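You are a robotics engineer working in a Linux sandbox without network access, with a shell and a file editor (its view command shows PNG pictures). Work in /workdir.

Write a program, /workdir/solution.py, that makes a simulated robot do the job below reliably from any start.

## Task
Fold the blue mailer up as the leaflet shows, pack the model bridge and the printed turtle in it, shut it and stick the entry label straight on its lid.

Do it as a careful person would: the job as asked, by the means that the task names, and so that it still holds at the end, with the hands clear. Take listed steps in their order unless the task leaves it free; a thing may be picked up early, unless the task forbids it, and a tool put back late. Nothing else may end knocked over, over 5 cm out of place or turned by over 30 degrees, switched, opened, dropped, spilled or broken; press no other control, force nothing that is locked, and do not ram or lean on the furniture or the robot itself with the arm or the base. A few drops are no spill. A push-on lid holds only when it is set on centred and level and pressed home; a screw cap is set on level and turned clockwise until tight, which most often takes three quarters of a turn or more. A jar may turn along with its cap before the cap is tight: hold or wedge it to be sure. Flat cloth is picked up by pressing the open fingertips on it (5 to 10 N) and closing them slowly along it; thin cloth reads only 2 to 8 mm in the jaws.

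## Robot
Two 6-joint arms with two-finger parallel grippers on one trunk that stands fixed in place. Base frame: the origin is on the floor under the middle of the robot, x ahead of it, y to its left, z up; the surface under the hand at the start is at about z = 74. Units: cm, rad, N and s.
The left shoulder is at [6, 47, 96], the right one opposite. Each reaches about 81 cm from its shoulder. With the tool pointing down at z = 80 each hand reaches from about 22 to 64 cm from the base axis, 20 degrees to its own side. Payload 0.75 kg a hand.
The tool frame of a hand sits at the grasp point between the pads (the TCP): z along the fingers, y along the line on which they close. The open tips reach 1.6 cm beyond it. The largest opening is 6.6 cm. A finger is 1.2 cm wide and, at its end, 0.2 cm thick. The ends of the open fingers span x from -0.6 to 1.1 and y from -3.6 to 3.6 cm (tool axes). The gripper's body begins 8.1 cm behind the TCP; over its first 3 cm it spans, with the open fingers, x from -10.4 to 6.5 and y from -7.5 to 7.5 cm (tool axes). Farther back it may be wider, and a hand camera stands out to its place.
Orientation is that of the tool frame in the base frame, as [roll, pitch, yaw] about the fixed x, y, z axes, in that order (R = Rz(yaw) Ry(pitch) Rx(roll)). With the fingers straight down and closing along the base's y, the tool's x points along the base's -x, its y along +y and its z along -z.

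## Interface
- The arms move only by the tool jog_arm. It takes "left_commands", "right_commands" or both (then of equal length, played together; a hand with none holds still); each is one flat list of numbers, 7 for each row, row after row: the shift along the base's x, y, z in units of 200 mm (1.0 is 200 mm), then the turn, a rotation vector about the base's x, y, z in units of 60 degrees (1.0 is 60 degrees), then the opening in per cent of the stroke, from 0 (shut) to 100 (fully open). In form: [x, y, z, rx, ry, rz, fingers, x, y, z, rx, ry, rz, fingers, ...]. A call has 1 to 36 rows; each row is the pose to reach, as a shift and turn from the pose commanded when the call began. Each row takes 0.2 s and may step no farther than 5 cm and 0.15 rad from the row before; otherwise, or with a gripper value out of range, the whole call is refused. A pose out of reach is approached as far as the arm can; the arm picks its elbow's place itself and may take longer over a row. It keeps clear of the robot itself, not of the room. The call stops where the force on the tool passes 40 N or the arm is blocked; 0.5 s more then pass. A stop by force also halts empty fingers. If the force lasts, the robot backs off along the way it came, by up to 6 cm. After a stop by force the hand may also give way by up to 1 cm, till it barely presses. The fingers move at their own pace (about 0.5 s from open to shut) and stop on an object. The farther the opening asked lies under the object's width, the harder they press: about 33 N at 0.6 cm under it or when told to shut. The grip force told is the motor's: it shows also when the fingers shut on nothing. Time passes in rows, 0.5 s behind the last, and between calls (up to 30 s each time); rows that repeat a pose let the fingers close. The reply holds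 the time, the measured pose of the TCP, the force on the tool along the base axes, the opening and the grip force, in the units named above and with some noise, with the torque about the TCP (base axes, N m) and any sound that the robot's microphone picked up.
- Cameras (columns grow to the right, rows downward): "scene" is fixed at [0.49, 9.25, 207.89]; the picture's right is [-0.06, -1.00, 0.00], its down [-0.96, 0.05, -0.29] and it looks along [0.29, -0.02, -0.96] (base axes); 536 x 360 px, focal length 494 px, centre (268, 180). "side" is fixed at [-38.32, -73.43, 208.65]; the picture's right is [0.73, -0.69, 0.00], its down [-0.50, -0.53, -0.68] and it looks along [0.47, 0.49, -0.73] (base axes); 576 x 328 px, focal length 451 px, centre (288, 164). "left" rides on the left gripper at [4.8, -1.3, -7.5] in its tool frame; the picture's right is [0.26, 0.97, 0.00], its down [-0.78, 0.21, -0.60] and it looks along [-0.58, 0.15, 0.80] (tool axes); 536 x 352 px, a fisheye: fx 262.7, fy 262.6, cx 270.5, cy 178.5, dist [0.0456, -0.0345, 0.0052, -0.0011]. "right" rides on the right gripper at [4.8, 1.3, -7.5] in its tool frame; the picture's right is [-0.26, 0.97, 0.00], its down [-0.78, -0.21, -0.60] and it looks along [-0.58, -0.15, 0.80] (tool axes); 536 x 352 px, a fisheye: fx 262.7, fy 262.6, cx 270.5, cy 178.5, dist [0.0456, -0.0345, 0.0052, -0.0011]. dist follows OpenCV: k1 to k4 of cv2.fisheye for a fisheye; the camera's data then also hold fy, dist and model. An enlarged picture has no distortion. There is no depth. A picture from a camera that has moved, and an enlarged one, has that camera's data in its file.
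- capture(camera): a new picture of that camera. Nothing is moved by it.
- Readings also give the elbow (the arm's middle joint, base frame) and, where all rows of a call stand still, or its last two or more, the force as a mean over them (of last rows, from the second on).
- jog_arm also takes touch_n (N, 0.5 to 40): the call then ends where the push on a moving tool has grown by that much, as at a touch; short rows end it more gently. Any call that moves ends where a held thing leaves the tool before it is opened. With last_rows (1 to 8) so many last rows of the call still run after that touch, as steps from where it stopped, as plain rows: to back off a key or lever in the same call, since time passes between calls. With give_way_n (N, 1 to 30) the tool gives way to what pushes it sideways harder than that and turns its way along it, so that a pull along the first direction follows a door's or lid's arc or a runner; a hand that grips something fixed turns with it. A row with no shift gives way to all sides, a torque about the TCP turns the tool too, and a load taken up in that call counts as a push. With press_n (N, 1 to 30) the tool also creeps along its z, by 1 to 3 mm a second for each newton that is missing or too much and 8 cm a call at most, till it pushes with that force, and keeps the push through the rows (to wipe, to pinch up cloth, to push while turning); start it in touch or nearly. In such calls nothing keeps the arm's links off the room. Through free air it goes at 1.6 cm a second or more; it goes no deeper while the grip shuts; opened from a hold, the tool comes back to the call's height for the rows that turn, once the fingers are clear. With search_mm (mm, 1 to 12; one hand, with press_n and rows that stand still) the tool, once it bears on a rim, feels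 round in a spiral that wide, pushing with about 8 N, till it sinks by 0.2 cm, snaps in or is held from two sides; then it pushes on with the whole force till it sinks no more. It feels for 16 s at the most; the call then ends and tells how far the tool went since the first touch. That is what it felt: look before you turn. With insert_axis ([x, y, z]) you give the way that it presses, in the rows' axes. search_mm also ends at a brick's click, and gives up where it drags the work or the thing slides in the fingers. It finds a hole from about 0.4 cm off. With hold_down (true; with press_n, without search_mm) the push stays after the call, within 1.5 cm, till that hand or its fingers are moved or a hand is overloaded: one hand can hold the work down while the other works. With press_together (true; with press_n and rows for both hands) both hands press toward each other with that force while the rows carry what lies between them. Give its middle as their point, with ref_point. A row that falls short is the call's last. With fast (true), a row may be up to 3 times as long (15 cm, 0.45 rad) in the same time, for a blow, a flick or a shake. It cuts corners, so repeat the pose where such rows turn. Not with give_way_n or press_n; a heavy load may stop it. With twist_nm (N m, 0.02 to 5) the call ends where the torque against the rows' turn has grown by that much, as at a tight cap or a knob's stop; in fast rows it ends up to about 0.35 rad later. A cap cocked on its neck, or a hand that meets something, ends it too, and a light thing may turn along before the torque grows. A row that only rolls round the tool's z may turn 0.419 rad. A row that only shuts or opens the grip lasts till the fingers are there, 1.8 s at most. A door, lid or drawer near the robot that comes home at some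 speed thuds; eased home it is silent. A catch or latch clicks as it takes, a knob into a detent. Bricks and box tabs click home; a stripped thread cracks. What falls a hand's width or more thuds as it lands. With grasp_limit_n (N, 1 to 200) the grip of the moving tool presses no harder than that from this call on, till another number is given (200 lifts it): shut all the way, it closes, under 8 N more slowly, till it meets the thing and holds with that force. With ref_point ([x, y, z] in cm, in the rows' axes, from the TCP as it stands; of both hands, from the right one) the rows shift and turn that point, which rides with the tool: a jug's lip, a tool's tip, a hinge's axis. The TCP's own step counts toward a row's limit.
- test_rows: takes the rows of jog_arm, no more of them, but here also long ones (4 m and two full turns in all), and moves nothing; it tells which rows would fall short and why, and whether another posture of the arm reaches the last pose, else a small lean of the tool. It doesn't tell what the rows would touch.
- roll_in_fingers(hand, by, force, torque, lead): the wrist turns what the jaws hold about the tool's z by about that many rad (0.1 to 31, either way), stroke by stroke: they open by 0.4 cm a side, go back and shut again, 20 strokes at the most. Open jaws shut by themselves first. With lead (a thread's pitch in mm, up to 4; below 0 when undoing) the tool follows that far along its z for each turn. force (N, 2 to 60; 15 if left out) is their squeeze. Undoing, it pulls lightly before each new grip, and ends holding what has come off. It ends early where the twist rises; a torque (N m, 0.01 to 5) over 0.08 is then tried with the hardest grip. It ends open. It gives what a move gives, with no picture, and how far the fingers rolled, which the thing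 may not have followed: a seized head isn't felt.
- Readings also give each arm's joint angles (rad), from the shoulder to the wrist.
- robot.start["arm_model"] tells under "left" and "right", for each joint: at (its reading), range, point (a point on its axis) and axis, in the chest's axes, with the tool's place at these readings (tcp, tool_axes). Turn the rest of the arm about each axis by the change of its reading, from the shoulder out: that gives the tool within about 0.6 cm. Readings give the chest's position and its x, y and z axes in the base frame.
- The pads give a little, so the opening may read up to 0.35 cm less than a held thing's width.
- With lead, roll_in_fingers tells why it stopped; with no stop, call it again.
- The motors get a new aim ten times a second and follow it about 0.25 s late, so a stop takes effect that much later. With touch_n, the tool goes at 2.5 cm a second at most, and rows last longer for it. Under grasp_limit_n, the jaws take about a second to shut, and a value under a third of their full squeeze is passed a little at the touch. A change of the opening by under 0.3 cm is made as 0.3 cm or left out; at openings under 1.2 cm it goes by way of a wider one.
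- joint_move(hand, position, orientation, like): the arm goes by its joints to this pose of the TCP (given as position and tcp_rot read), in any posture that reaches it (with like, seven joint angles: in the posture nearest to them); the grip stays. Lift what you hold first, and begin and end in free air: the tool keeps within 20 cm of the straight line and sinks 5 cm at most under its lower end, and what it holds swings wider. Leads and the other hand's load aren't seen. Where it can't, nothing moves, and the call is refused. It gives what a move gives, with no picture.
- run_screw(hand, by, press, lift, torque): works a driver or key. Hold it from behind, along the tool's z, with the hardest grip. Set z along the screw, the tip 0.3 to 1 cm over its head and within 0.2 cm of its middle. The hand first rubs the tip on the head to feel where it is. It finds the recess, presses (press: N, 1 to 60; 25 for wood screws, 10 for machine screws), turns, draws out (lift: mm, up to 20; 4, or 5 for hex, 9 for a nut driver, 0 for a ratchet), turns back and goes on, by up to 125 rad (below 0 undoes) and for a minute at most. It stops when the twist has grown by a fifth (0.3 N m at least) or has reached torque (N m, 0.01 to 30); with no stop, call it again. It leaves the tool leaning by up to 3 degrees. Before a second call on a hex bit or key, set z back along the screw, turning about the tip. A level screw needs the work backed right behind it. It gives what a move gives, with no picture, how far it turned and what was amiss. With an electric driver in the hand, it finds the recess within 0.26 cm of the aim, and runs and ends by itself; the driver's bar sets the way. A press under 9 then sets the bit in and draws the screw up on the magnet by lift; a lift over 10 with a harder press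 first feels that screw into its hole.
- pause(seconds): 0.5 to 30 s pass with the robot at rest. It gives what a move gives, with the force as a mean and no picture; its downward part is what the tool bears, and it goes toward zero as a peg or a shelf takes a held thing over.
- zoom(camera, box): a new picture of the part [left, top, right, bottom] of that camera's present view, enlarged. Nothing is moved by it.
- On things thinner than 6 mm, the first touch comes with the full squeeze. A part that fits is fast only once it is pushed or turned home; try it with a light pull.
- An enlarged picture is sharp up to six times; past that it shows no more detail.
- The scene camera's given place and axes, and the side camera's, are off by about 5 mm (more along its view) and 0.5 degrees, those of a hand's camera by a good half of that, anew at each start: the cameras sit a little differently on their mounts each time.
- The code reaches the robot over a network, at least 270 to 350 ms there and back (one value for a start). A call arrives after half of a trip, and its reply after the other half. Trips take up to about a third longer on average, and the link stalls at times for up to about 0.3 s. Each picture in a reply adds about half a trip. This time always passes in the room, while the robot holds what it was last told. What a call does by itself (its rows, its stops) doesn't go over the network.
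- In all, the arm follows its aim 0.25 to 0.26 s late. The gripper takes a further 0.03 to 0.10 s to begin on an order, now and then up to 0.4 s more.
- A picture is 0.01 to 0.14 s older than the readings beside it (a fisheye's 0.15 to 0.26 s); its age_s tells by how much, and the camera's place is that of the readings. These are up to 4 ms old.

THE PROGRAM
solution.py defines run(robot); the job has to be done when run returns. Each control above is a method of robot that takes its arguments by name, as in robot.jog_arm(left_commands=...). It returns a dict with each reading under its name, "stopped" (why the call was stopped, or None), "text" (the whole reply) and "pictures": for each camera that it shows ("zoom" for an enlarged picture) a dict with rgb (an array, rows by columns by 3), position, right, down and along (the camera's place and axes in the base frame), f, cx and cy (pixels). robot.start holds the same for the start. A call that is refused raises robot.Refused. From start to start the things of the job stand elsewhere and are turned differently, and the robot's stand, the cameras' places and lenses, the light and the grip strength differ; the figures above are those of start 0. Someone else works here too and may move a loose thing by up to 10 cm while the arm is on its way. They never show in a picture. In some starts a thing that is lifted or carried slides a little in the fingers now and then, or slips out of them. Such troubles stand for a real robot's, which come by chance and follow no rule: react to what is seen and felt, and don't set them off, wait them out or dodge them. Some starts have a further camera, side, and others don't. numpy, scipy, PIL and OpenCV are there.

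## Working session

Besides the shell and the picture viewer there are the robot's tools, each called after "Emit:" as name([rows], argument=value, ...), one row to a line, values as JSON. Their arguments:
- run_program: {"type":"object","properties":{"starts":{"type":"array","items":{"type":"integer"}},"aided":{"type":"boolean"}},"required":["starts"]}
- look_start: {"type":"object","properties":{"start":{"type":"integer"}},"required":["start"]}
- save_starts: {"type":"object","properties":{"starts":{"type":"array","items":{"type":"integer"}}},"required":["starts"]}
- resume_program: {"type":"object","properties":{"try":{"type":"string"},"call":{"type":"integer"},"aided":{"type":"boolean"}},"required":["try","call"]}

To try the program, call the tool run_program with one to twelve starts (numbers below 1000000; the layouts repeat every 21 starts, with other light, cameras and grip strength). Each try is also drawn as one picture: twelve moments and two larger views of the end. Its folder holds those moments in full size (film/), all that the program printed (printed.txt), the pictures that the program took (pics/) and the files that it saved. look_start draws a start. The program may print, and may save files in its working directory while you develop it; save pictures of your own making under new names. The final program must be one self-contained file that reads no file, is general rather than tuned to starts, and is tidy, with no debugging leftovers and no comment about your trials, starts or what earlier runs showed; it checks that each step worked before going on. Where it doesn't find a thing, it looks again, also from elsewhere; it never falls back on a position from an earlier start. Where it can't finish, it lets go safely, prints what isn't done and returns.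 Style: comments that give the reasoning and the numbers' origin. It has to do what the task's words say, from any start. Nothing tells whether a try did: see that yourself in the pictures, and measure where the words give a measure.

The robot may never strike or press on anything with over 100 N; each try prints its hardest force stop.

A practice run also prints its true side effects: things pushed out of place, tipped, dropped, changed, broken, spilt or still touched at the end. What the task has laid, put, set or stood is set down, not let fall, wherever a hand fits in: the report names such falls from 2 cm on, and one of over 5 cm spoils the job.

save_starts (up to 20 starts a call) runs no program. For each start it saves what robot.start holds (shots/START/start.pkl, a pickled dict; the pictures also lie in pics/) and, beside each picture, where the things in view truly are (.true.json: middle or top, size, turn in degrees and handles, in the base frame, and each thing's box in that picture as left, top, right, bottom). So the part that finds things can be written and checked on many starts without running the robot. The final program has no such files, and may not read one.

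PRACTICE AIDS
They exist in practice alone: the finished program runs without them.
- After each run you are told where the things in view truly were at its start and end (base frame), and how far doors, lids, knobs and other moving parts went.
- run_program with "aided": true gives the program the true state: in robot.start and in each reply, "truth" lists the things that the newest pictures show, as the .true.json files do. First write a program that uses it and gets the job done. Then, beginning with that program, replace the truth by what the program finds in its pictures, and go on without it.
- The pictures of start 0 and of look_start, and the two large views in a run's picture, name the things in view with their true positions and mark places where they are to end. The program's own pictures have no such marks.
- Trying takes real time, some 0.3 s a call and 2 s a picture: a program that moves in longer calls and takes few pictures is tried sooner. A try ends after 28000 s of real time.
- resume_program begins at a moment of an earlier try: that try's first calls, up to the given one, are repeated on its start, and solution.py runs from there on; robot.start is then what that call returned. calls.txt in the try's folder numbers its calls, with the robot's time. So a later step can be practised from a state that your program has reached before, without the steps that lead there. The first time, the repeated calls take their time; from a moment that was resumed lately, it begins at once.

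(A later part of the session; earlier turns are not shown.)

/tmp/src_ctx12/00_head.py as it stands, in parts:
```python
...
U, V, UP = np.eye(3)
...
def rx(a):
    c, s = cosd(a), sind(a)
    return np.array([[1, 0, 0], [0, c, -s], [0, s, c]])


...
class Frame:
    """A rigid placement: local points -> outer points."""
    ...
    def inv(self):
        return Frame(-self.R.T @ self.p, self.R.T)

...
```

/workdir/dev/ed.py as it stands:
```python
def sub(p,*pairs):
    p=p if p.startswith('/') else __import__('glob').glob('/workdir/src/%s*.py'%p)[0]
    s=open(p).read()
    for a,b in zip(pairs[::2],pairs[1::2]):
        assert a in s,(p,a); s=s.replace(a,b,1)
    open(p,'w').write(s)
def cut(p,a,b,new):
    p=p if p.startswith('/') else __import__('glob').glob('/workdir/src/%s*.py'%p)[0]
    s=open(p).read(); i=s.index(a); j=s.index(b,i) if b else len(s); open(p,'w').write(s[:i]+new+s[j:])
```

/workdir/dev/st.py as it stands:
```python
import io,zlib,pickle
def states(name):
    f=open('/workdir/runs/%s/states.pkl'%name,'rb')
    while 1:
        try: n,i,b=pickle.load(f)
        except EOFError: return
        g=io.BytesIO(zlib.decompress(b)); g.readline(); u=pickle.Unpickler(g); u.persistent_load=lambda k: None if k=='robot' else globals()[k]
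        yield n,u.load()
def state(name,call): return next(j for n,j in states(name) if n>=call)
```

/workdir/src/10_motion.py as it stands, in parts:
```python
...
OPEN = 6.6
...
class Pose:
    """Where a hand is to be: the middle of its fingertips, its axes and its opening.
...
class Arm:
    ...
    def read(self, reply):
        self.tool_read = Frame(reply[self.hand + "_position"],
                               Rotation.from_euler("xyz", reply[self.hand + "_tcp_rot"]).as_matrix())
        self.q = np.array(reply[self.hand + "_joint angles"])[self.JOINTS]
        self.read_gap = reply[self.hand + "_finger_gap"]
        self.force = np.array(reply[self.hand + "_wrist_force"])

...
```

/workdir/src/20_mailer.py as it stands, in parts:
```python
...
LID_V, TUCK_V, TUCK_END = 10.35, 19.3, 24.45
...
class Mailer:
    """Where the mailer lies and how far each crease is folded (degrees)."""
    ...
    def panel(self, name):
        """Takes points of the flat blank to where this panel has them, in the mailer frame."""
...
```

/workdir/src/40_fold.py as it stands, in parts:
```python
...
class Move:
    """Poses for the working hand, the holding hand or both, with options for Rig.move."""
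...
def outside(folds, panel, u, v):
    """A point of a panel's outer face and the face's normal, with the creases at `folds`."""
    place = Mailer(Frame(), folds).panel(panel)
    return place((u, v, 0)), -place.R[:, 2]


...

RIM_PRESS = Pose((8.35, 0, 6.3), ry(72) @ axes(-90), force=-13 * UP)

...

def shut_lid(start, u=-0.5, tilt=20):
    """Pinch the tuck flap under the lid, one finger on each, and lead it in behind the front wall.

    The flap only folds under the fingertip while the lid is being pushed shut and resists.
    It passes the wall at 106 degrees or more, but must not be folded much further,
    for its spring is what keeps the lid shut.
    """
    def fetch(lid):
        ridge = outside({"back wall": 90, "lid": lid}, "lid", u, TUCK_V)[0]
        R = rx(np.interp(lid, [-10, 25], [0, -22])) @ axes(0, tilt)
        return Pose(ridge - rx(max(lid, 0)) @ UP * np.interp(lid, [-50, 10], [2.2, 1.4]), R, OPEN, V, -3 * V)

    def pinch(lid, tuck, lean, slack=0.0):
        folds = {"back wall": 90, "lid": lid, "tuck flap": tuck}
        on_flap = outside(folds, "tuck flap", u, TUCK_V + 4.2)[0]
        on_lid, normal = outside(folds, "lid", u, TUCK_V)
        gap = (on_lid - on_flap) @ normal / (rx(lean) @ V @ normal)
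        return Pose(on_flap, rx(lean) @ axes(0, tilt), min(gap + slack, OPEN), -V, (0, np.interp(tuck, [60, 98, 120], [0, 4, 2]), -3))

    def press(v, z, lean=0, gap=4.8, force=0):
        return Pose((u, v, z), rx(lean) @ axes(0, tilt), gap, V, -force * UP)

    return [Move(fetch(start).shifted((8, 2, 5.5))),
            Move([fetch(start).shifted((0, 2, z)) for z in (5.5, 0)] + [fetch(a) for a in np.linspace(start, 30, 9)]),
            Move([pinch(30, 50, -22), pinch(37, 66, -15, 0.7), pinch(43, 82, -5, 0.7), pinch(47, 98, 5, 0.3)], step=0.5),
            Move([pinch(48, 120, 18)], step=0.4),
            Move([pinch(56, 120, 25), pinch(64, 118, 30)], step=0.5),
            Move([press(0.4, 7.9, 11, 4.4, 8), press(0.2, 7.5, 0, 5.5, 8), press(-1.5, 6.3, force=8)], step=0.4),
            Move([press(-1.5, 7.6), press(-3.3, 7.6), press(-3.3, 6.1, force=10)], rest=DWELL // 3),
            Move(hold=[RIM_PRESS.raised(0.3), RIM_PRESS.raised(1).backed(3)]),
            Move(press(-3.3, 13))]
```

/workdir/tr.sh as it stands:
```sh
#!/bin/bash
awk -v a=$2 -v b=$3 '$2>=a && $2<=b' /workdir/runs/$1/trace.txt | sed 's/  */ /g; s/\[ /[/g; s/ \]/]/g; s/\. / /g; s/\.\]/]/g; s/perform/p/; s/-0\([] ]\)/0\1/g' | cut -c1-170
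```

```bash
cd /workdir; for s in 85 87; do sed -n '/== 11/,/== 13/p' runs/113_start$s/log.txt | cut -c1-160; done; ./tr.sh 113_start85 540 566; grep -B3 -A2 'Once more' runs/113_start79/trace.txt | sed 's/  */ /g' | cut -c1-150;  grep -B4 -A2 'Once more' runs/113_start78/trace.txt | sed 's/  */ /g' | cut -c1-150; ./tr.sh 113_start84 432 436
```

```text
== 11: call 491, 1074 s sim, 1513 real
  L 502 (33.3 -16.3 -90) a0.97 e(0.1 0.2 1) rlw=23/24
  L 513 (33.3 -16.3 -90) a0.97 e(0.2 0.1 1) lid=-59 rlw=90/91
== 12: call 513, 1122 s sim, 1612 real
  slide 521 (37.0 0.0 -95) got (36.8 0.2 -95)
  !! 534 stopped in row 14 (right hand): the held thing left the tool; the commanded pose is now the measured one
  !! 539 stopped in row 5 (right hand): the held thing left the tool; the commanded pose is now the measured one
  L 544 (30.2 0.9 -99) a0.79 e(0.8 1.3 -3) lid=66 tf=88
  l 548 (29.2 1.6 -94) a0.76 e(0.2 0.3 2) lid=78/3* tf=90/54*
  l 552 (29.1 1.9 -95) a0.77 e(0.1 0.3 1) lid=88/3* tf=90/54*
  L 566 (36.4 2.1 -51) a0.26 e(0.5 -0.1 0) lid=91 tf=88
== 13: call 566, 1245 s sim, 1789 real
== 11: call 478, 1082 s sim, 1599 real
  slide 484 (33.0 15.0 -90) got (33.0 15.1 -91)
  L 495 (33.0 15.0 -91) a0.99 e(-0.0 0.2 -1) rlw=24/24
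  slide 501 (31.0 16.5 -115) got (30.9 16.4 -115)
  L 512 (31.0 16.4 -115) a0.99 e(-0.2 0.2 -1) lid=-54 rlw=88/89
== 12: call 512, 1167 s sim, 1773 real
  slide 521 (40.0 -3.0 -95) got (40.0 -3.1 -96)
  L 543 (35.0 -3.1 -97) a0.80 e(0.6 3.0 -2) lid=89 tf=53
== 13: call 543, 1247 s sim, 1914 real
 m 540 f r [-0.5 -5.7 6.1] e[0.2 1.1 1] F[2 2 23] g4.8
 m 541 f l [-11.2 0 8.2] e[0 -0.1 -0.3] F[2 5 -6] g0.0 | r [-0.5 -5.7 6.1] e[0.1 1 1] F[2 1 22] g4.8
 m 542 f r [-0.5 -5.7 13] e[0.2 0 -0.3] F[-1 0 -5] g4.7
 m 543 f l [-48.7 -14.5 22] e[0.1 -0.2 -0.2] F[0 4 0] g0.0 | r [50.8 -5.1 22] e[0.1 -0.3 -0.3] F[0 1 -4] g4.7
 L 544 (30.2 0.9 -99) a0.79 e(0.8 1.3 -3) lid=66 tf=88
 m 545 f l [-8.3 0 7.5] e[-0.1 0.1 -0.2] F[-2 -3 4] g0.0 | r [7.5 -3.3 15.7] e[0.1 0.1 0] F[6 -3 1] g6.5
 l 548 (29.2 1.6 -94) a0.76 e(0.2 0.3 2) lid=78/3* tf=90/54*
 m 549 f l [-8.3 0 7.5] e[0 0 0] F[1 4 -5] g0.0 | r [7.5 -3.8 14.3] e[0.1 0 0] F[7 -4 0] g6.5
 l 552 (29.1 1.9 -95) a0.77 e(0.1 0.3 1) lid=88/3* tf=90/54*
 m 553 f l [-8.3 0 7.5] e[0 -0.1 0.1] F[-1 -4 1] g0.0
 m 554 f l [-8.4 0 6.3] e[-0.2 -0.3 -0.4] F[-2 -1 5] g0.0
 m 555 f l [-8.4 0 6.3] e[-0.4 -0.3 -0.7] F[-2 -1 3] g0.0 | r [-0.5 -2.1 13.7] e[-0.3 -0.9 -0.2] F[9 -5 -1] g6.5
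 m 556 f l [-8.4 0 6.3] e[-0.4 -0.3 -0.7] F[0 0 3] g0.0 | r [-0.5 -1.4 8.9] e[0.6 1.5 -0.4] F[-9 3 -3] g6.4
 m 557 f l [-8.4 0 6.3] e[-0.4 -0.3 -0.7] F[0 0 3] g0.0 | r [-0.5 -0.9 8.4] e[0.3 0.7 -0.6] F[-7 1 -2] g4.5
 m 558 f l [-8.4 0 6.3] e[-0.4 -0.3 -0.7] F[-2 -1 2] g0.0 | r [-0.5 -1.3 6.7] e[0.3 0.6 -0.3] F[-1 0 4] g4.8
 m 559 f l [-8.4 0 6.3] e[-0.4 -0.3 -0.7] F[-2 -1 3] g0.0 | r [-0.5 -3.9 6.3] e[0.5 0.1 -0.9] F[-1 1 4] g4.9
 m 560 f l [-8.4 0 6.3] e[-0.4 -0.3 -0.7] F[-1 -1 2] g0.0 | r [-0.5 -5.7 6.1] e[0.4 -0.1 -1] F[-1 1 3] g4.9
 m 561 f l [-11.2 0 8.2] e[0.1 -0.1 0.1] F[2 3 -6] g0.0 | r [-0.5 -5.7 6.1] e[0.4 -0.1 -1] F[-1 1 3] g4.9
 m 562 f r [-0.5 -5.7 13] e[0.1 0.2 -0.2] F[-1 -1 -5] g4.9
 m 563 f l [-47.7 -6.4 22] e[-0.1 0 0.1] F[-1 2 -4] g0.0 | r [51.9 2.5 22] e[-0.1 0 -0.1] F[0 -5 -4] g4.9
 L 566 (36.4 2.1 -51) a0.26 e(0.5 -0.1 0) lid=91 tf=88
 m 49 f l [-18.8 9.3 2.5] e[0. 0.1 0.2] F[ 3 4 -4] g2.6
 !! 50 stopped in row 1 (left hand): the held thing left the tool; the commanded pose is now the measured one
 m 50 f l [-18.7 9.5 3.2] e[0. 0. 0.] F[-2 -2 0] g0.0
 P 50 Once more: a hand was stopped on its way.
 m 51 f l [-54.8 -8.3 22. ] e[ 0. -0.3 -0.3] F[-1 5 1] g0.0
 m 53 f l [-18.3 9.9 3.5] e[-0.1 0.2 -0.1] F[-6 -6 2] g4.8
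--
 m 57 f l [-18.4 9.9 2.4] e[-0.1 0.1 0. ] F[ 1 1 -5] g2.6
 !! 58 stopped in row 1 (left hand): the held thing left the tool; the commanded pose is now the measured one
 m 58 f l [-18.5 10.1 3.2] e[0. 0. 0.] F[-1 -2 0] g0.0
 P 58 Once more: a hand was stopped on its way.
 m 59 f l [-54.8 -8.3 22. ] e[-0.1 -0. -0.3] F[-1 5 1] g0.0
 m 61 f l [-18.5 10.1 3.5] e[ 0.2 -0. -0.1] F[-6 -7 1] g4.8
 m 371 f l [-40.8 15.9 0.4] e[ 0. -0. -0.] F[0 0 2] g3.4
 m 372 f l [-40.8 15.9 2.4] e[-0. 0.1 0.1] F[ 0 1 -4] g3.4
 !! 373 heard: thud stopped in row 12 (left hand): the held thing left the tool; the commanded pose is now the measured one
 m 373 f l [-24.7 10.3 14. ] e[0. 0. 0.] F[2 3 1] g0.1
 P 373 Once more: a hand was stopped on its way.
 m 374 f l [-44.4 -12.5 22. ] e[ 0.1 -0.2 -0.3] F[0 4 2] g0.1
 l 376 (37.8 5.2 -92) a0.99 e(0.0 0.2 -1)
 m 432 f l [-2.4 -4.8 3.4] e[-0.2 0.2 0.2] F[-4 -4 23] g0.2 | r [3.5 13.1 11.2] e[-0.2 0 -0.1] F[2 -2 2] g0.2
 !! 433 stopped in row 23 (right hand): FORCE at 44 N 
 m 434 f l [-2.4 -4.8 3.4] e[-0.1 0.2 0.3] F[-4 -1 25] g0.2
 m 434 f l [-2.4 -4.8 3.4] e[-0.1 0.2 0.3] F[-4 -1 25] g0.2 | r [3.5 11.3 12.1] e[-0.1 -0.1 0.1] F[-2 -1 8] g0.2
 m 435 f l [-2.4 -4.8 3.4] e[-0.1 0.3 0.2] F[-2 0 24] g0.2 | r [10 12.4 14.3] e[0 0 -0.2] F[-2 3 -6] g3.0
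```

```bash
cd /workdir && ./tr.sh 113_start85 524 540; echo; ./tr.sh 113_start87 524 542; echo; ./tr.sh 113_start90 470 490 | tail -14; ls runs/113_start85/pics | awk -F_ '$1>=524 && $1<=550' | grep png | tr '\n' ' '; ls runs/113_start87/pics | awk -F_ '$1>=524 && $1<=550' | grep png | tr '\n' ' '
```

```text
 m 524 f l [-2.4 -4.6 8.4] e[0 0.2 0] F[0 -1 -3] g4.0
 l 526 (36.8 0.2 -95) a0.98 e(0.0 0.1 1)
 m 527 f l [-8.4 0 7.5] e[0.1 0 -0.1] F[1 1 2] g0.0 | r [7.5 11 13.8] e[0 0 0] F[7 -8 0] g6.3
 l 530 (36.8 0.1 -95) a0.98 e(0.1 0.1 1)
 m 531 f l [-8.3 0 7.5] e[0 -0.1 -0.1] F[-1 -5 3] g0.0
 m 532 f l [-8.4 0 6.3] e[-0.1 -0.2 -0.3] F[-1 -1 10] g0.0
 m 533 f l [-8.4 0 6.3] e[0 -0.3 -0.2] F[-1 -2 9] g0.0 | r [-0.5 -2.1 13.7] e[-0.2 -0.3 -0.1] F[-2 3 4] g6.5
 !! 534 stopped in row 14 (right hand): the held thing left the tool; the commanded pose is now the measured one
 m 535 f r [-0.5 -1.4 8.9] e[0.8 1.9 -0.1] F[-9 6 1] g6.1
 m 536 f r [-0.5 -0.9 8.4] e[0.6 1 -0.2] F[-8 4 -2] g4.5
 m 537 f r [-0.5 -1.3 6.7] e[0.5 1.1 -0.1] F[-2 0 7] g4.8
 m 538 f r [-0.5 -3.9 6.3] e[0.5 2.2 0.6] F[-2 7 20] g5.0
 !! 539 stopped in row 5 (right hand): the held thing left the tool; the commanded pose is now the measured one
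 m 540 f r [-0.5 -5.7 6.1] e[0.2 1.1 1] F[2 2 23] g4.8

 m 524 f l [-2.6 -4.6 8.4] e[0.1 0 0.1] F[0 0 -5] g4.0
 l 527 (40.1 -3.1 -95) a0.97 e(0.0 -0.1 -1)
 m 528 f l [-8.4 0 7.5] e[0 0 0] F[1 1 2] g0.0 | r [7.5 10.7 14.2] e[0.1 -0.1 0] F[6 -7 -1] g6.6
 l 531 (40.2 -3.0 -95) a0.95 e(-0.1 0.0 -1)
 m 532 f l [-8.3 0 7.5] e[-0.1 0 -0.2] F[2 2 -2] g0.0
 m 533 f l [-8.3 0 6.3] e[-0.2 -0.1 -0.4] F[-2 -1 10] g0.0
 m 534 f l [-8.3 0 6.3] e[-0.3 -0.4 -1.2] F[-2 1 2] g0.0 | r [-0.5 -2.1 13.7] e[-0.5 -0.5 0.1] F[-1 2 2] g6.6
 m 535 f l [-8.3 0 6.3] e[-0.3 -0.4 -1.2] F[0 -1 2] g0.0 | r [-0.5 -1.4 8.9] e[0.7 1.2 0.2] F[-8 6 0] g6.4
 m 536 f l [-8.3 0 6.3] e[-0.4 -0.3 -1.2] F[0 -1 3] g0.0 | r [-0.5 -0.9 8.4] e[0.5 0.6 0] F[-5 4 0] g4.4
 m 537 f l [-8.3 0 6.3] e[-0.5 -0.2 -1.2] F[-2 0 2] g0.0 | r [-0.5 -1.3 6.7] e[0.5 0.6 -0.1] F[-1 1 4] g4.7
 m 538 f l [-8.3 0 6.3] e[-0.5 -0.2 -1.2] F[-1 0 2] g0.0 | r [-0.5 -3.9 6.3] e[0.6 1.7 0.6] F[-5 8 10] g4.8
 m 539 f l [-8.3 0 6.3] e[-0.4 -0.4 -1.2] F[0 -1 2] g0.0 | r [-0.5 -5.7 6.1] e[0 1.1 0.8] F[3 0 20] g4.8
 m 540 f l [-11.2 0 8.2] e[0.1 0 0.1] F[3 6 -6] g0.0 | r [-0.5 -5.7 6.1] e[0 1.1 0.8] F[2 1 20] g4.8
 m 541 f r [-0.5 -5.7 13] e[-0.2 0.1 0] F[0 1 -4] g4.7
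 m 542 f l [-51.6 -17.9 22] e[0 -0.1 -0.1] F[0 4 0] g0.0 | r [48 -9 22] e[-0.1 -0.2 0.1] F[0 1 -4] g4.7

 m 477 f l [-8.3 0 7.5] e[0 -0.1 -0.2] F[-3 -6 3] g0.0
 m 478 f l [-8.3 0 6.3] e[-0.1 -0.1 -0.1] F[-2 -2 13] g0.0
 m 479 f l [-8.3 0 6.3] e[0 -0.2 -0.1] F[-1 -2 13] g0.0 | r [-0.5 -2.1 13.7] e[-0.3 -0.3 -0.1] F[-2 1 3] g6.6
 m 480 f l [-8.3 0 6.3] e[0 -0.3 -0.2] F[-2 -2 12] g0.0 | r [-0.5 -1.4 8.9] e[0.3 0.4 0.1] F[-7 3 0] g6.1
 m 481 f l [-8.3 0 6.3] e[-0.1 -0.2 -0.2] F[-1 -4 13] g0.0 | r [-0.5 -0.9 8.4] e[0.3 0.1 -0.1] F[-7 3 -1] g4.4
 m 482 f l [-8.3 0 6.3] e[-0.1 -0.2 -0.2] F[-2 -3 12] g0.0 | r [-0.5 -1.3 6.7] e[0.1 0.2 0] F[0 -1 6] g4.7
 !! 483 stopped in row 4 (right hand): the held thing left the tool; the commanded pose is now the measured one
 m 484 f r [-0.5 -3.9 6.3] e[0.6 0.4 -0.3] F[-4 7 2] g4.7
 m 485 f r [-0.5 -5.7 6.1] e[0.3 -0.2 -0.3] F[2 -1 16] g4.7
 m 486 f l [-11.2 0 8.2] e[0 0.1 -0.2] F[3 5 -6] g0.0 | r [-0.5 -5.7 6.1] e[0.3 -0.2 -0.3] F[3 -1 15] g4.7
 m 487 f r [-0.5 -5.7 13] e[0.2 -0.2 -0.3] F[-1 -1 -5] g4.7
 m 488 f l [-54.6 -12.5 22] e[-0.1 -0.1 -0.4] F[0 4 0] g0.0 | r [45.4 -12.2 22] e[0.2 -0.1 -0.2] F[-1 1 -4] g4.7
 L 489 (38.1 -4.6 -93) a0.99 e(0.1 -0.1 -0) lid=91 tf=88
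 l 490 (38.1 -4.6 -93) a0.98 e(0.1 -0.1 -0)
525_zoom.png 526_zoom.png 532_zoom.png 533_zoom.png 534_zoom.png 535_zoom.png 537_zoom.png 538_zoom.png 539_zoom.png 543_zoom.png 544_zoom.png 545_zoom.png 546_zoom.png 548_zoom.png 549_zoom.png 550_zoom.png 524_zoom.png 528_zoom.png 529_zoom.png 530_zoom.png 531_zoom.png 536_zoom.png 537_zoom.png 538_zoom.png 540_zoom.png 541_zoom.png 542_zoom.png 546_zoom.png 547_zoom.png 548_zoom.png 549_zoom.png 
```

```bash
cd /workdir && for d in runs/106_start* runs/110_start* runs/113_start*; do grep -E '^    m [0-9]+ f l \[-8\.[34] +-?0\. +6\.3\]' $d/trace.txt | head -2 | sed 's/^.* l [^e]*e\[/e[/; s/ g0.*//; s/  */ /g; s/-0\. /0 /g' | tr '\n' ' '; echo ${d: -2}; done | awk 'NR%2==0 || /8[57]$/'; cat runs/106_start*/trace.txt runs/11[03]_start*/trace.txt | grep -oE ' a[01]\.[0-9]+' | sort | uniq -c | tr '\n' ' ' | sed 's/  */ /g'
cat > /tmp/a.py <<'E'
import glob,pickle
exec(''.join(open(f).read() for f in sorted(glob.glob('/workdir/src/*.py')))); exec(open('/workdir/dev/st.py').read())
np.set_printoptions(suppress=True,precision=1,linewidth=200)
M=shut_lid(-55)
for p,lid in zip([M[1].work[-1]]+M[2].work+M[3].work+M[4].work,(30,30,37,43,47,48,56,64)):
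    tip=p.p+np.sign(p.R[:,1]@V)*p.R[:,1]*p.gap/2
    print(lid,(Mailer(Frame(),{'back wall':90,'lid':lid}).panel('lid').inv()(tip)-(0,TUCK_V,0)),round(p.gap,1))
E
echo; python3 /tmp/a.py
```

```text
e[0 -0.1 -0.2] F[ 0 -1 12] e[0 -0.1 -0.2] F[ 0 -2 11] 45
e[ 0. -0.1 -0.1] F[-1 -4 12] e[ 0. -0.2 -0.2] F[-1 -3 12] 51
e[ 0. -0.2 -0.2] F[-3 -4 13] e[ 0. -0.2 -0.3] F[-2 -3 12] 55
e[-0.1 -0.1 -0.3] F[-1 -3 11] e[-0.1 -0.1 -0.3] F[-2 -3 12] 58
e[0 -0.3 -0.2] F[-1 -4 12] e[0 -0.3 -0.2] F[-1 -5 12] 60
e[-0.1 -0.1 -0.1] F[ 0 -2 13] e[0 -0.1 -0.1] F[ 0 -3 13] 62
e[-0.1 -0.2 -0.4] F[ 2 -1 9] e[-0.1 -0.3 -0.4] F[ 1 -1 10] 65
e[0 -0.1 -0.2] F[ 2 -5 13] e[0 -0.1 -0.2] F[ 1 -5 14] 68
70
e[-0.1 -0.2 -0.2] F[-1 -4 14] e[0 -0.1 -0.1] F[-2 -5 13] 72
74
e[-0.1 -0.2 -0.3] F[-1 -6 14] e[ 0. -0.3 -0.3] F[-2 -5 13] 77
e[0 -0.2 -0.2] F[0 0 9] e[0 -0.2 -0.2] F[0 0 9] 79
e[0 -0.2 -0.2] F[ 0 -3 9] e[0 -0.2 -0.2] F[ 0 -4 12] 81
e[0 -0.2 -0.2] F[ 0 -2 11] e[0 -0.3 -0.2] F[ 0 -1 12] 83
e[-0.1 -0.2 -0.3] F[-1 -1 10] e[ 0. -0.3 -0.2] F[-1 -2 9] 85
e[-0.2 -0.1 -0.4] F[-2 -1 10] e[-0.3 -0.4 -1.2] F[-2 1 2] 87
e[-0.1 -0.1 -0.3] F[ 0 -4 12] e[-0.1 -0.1 -0.3] F[ 0 -3 12] 89
e[ 0. -0.1 -0.1] F[ 1 -3 13] e[ 0. -0.1 -0.1] F[ 0 -2 13] 95
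 1 a0.26 1 a0.75 2 a0.76 1 a0.77 7 a0.78 1 a0.79 2 a0.80 1 a0.81 1 a0.82 1 a0.83 1 a0.84 1 a0.85 2 a0.87 11 a0.88 1 a0.89 1 a0.90 2 a0.91 8 a0.92 10 a0.93 17 a0.94 35 a0.95 106 a0.96 390 a0.97 1165 a0.98 1076 a0.99 9 a1.00 
30 [-0.5 -1.4  0. ] 6.6
30 [-0.5 -1.4  0. ] 5.3
37 [-0.5 -3.4 -0.1] 6.6
43 [-0.5 -4.2 -0.1] 6.6
47 [-0.5 -4.5 -0.2] 6.1
48 [-0.5 -4.2  0. ] 4.4
56 [-0.5 -4.3  0. ] 4.5
64 [-0.5 -4.5 -0. ] 4.7
```

```bash
cd /workdir && cat > /tmp/e.py <<'E'
exec(open('/workdir/dev/ed.py').read())
sub('40','RIM_PRESS = Pose((8.35, 0, 6.3)','RIM_PRESS = Pose((8.28, 1.5, 6.2)','def shut_lid(start, u=-0.5, tilt=20):','def shut_lid(start, u=-2.0, tilt=20):',
'''        return Pose(ridge - rx(max(lid, 0)) @ UP * np.interp(lid, [-50, 10], [2.2, 1.4]), R, OPEN, V, -3 * V)
''','''        # Once the crease resists in full, the finger slides down the lid: its friction then holds the box down.
        return Pose(ridge - rx(max(lid, 0)) @ UP * np.interp(lid, [-50, -30, 30], [2.0, 1.4, 2.4]), R, OPEN, V,
                    (0, -3, np.interp(lid, [-35, -15], [0, -3])))
''','Move([pinch(30, 50, -22), pinch(37','Move([pinch(30, 50, -22, 0.8), pinch(37')
E
python3 /tmp/e.py; python3 /tmp/a.py | head -3; cat >> /tmp/a.py <<'E'
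print([ (p.p-np.sign(p.R[:,1]@V)*p.R[:,1]*p.gap/2) for p in M[1].work[-4:]+M[2].work])
for lid in (5,15,30): print(lid,[outside({'back wall':90,'lid':lid,'tuck flap':55},'tuck flap',0,v)[0] for v in (TUCK_V,TUCK_V+4.2,TUCK_END)])
E
python3 /tmp/a.py | tail -4
```

```text
30 [-2.  -2.4  0. ] 6.6
30 [-2.  -2.  -0.5] 6.1
37 [-2.  -3.4 -0.1] 6.6
[array([-2. , -1.5, 13.5]), array([-2. , -2.7, 14. ]), array([-2. , -3.7, 14.3]), array([-2. , -4.6, 14.1]), array([-2. , -3.9, 14.5]), array([-2. , -4.9, 12.2]), array([-2. , -5. , 10.1]), array([-2. , -4.4,  8.6])]
5 [array([-0. ,  3.9, 14.9]), array([-0. ,  0.3, 17. ]), array([-0. , -0.5, 17.5])]
15 [array([-0. ,  2.4, 14.6]), array([-0. , -1.6, 16.1]), array([-0. , -2.5, 16.4])]
30 [array([-0. ,  0.2, 13.7]), array([-0. , -4. , 14.1]), array([-0. , -4.9, 14.2])]
```

```bash
cd /workdir && wc -l src/* && cat mk.sh
```

```text
   104 src/00_head.py
   323 src/10_motion.py
   149 src/15_room.py
    98 src/20_mailer.py
    26 src/25_things.py
   343 src/30_vision.py
   364 src/40_fold.py
    55 src/45_label.py
   167 src/50_place.py
   366 src/55_bench.py
   251 src/60_job.py
  2246 total
#!/usr/bin/env python3
import sys,glob,zlib,base64,os
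os.chdir('/workdir')
exp=sys.argv[1] if len(sys.argv)>1 else 'dev/e.py'
s=''.join(open(f).read() for f in sorted(glob.glob('src/*.py')))
if exp!='final':
    res=name=None
    if len(sys.argv)>2:
        run,name=sys.argv[2].split(':'); d=sorted(glob.glob('runs/%s*'%run))[-1]
        if name[0]=='@':
            import pickle; f=open(d+'/states.pkl','rb')
            while 1:
                n,i,b=pickle.load(f)
                if n>=int(name[1:]): b=zlib.decompress(b); name='%d_'%(i-1); break
        else: b=open('%s/state_%s.pkl'%(d,name),'rb').read()
        res=base64.b64encode(zlib.compress(b)).decode(); print('resume',d,'call',int(b.split(b'\n')[0]))
    s+=open('dev/dev.py').read()+'RESUME=%r\nFROM=%r\n'%(res,name)+open(exp).read()
compile(s,'solution.py','exec'); open('solution.py','w').write(s)
```

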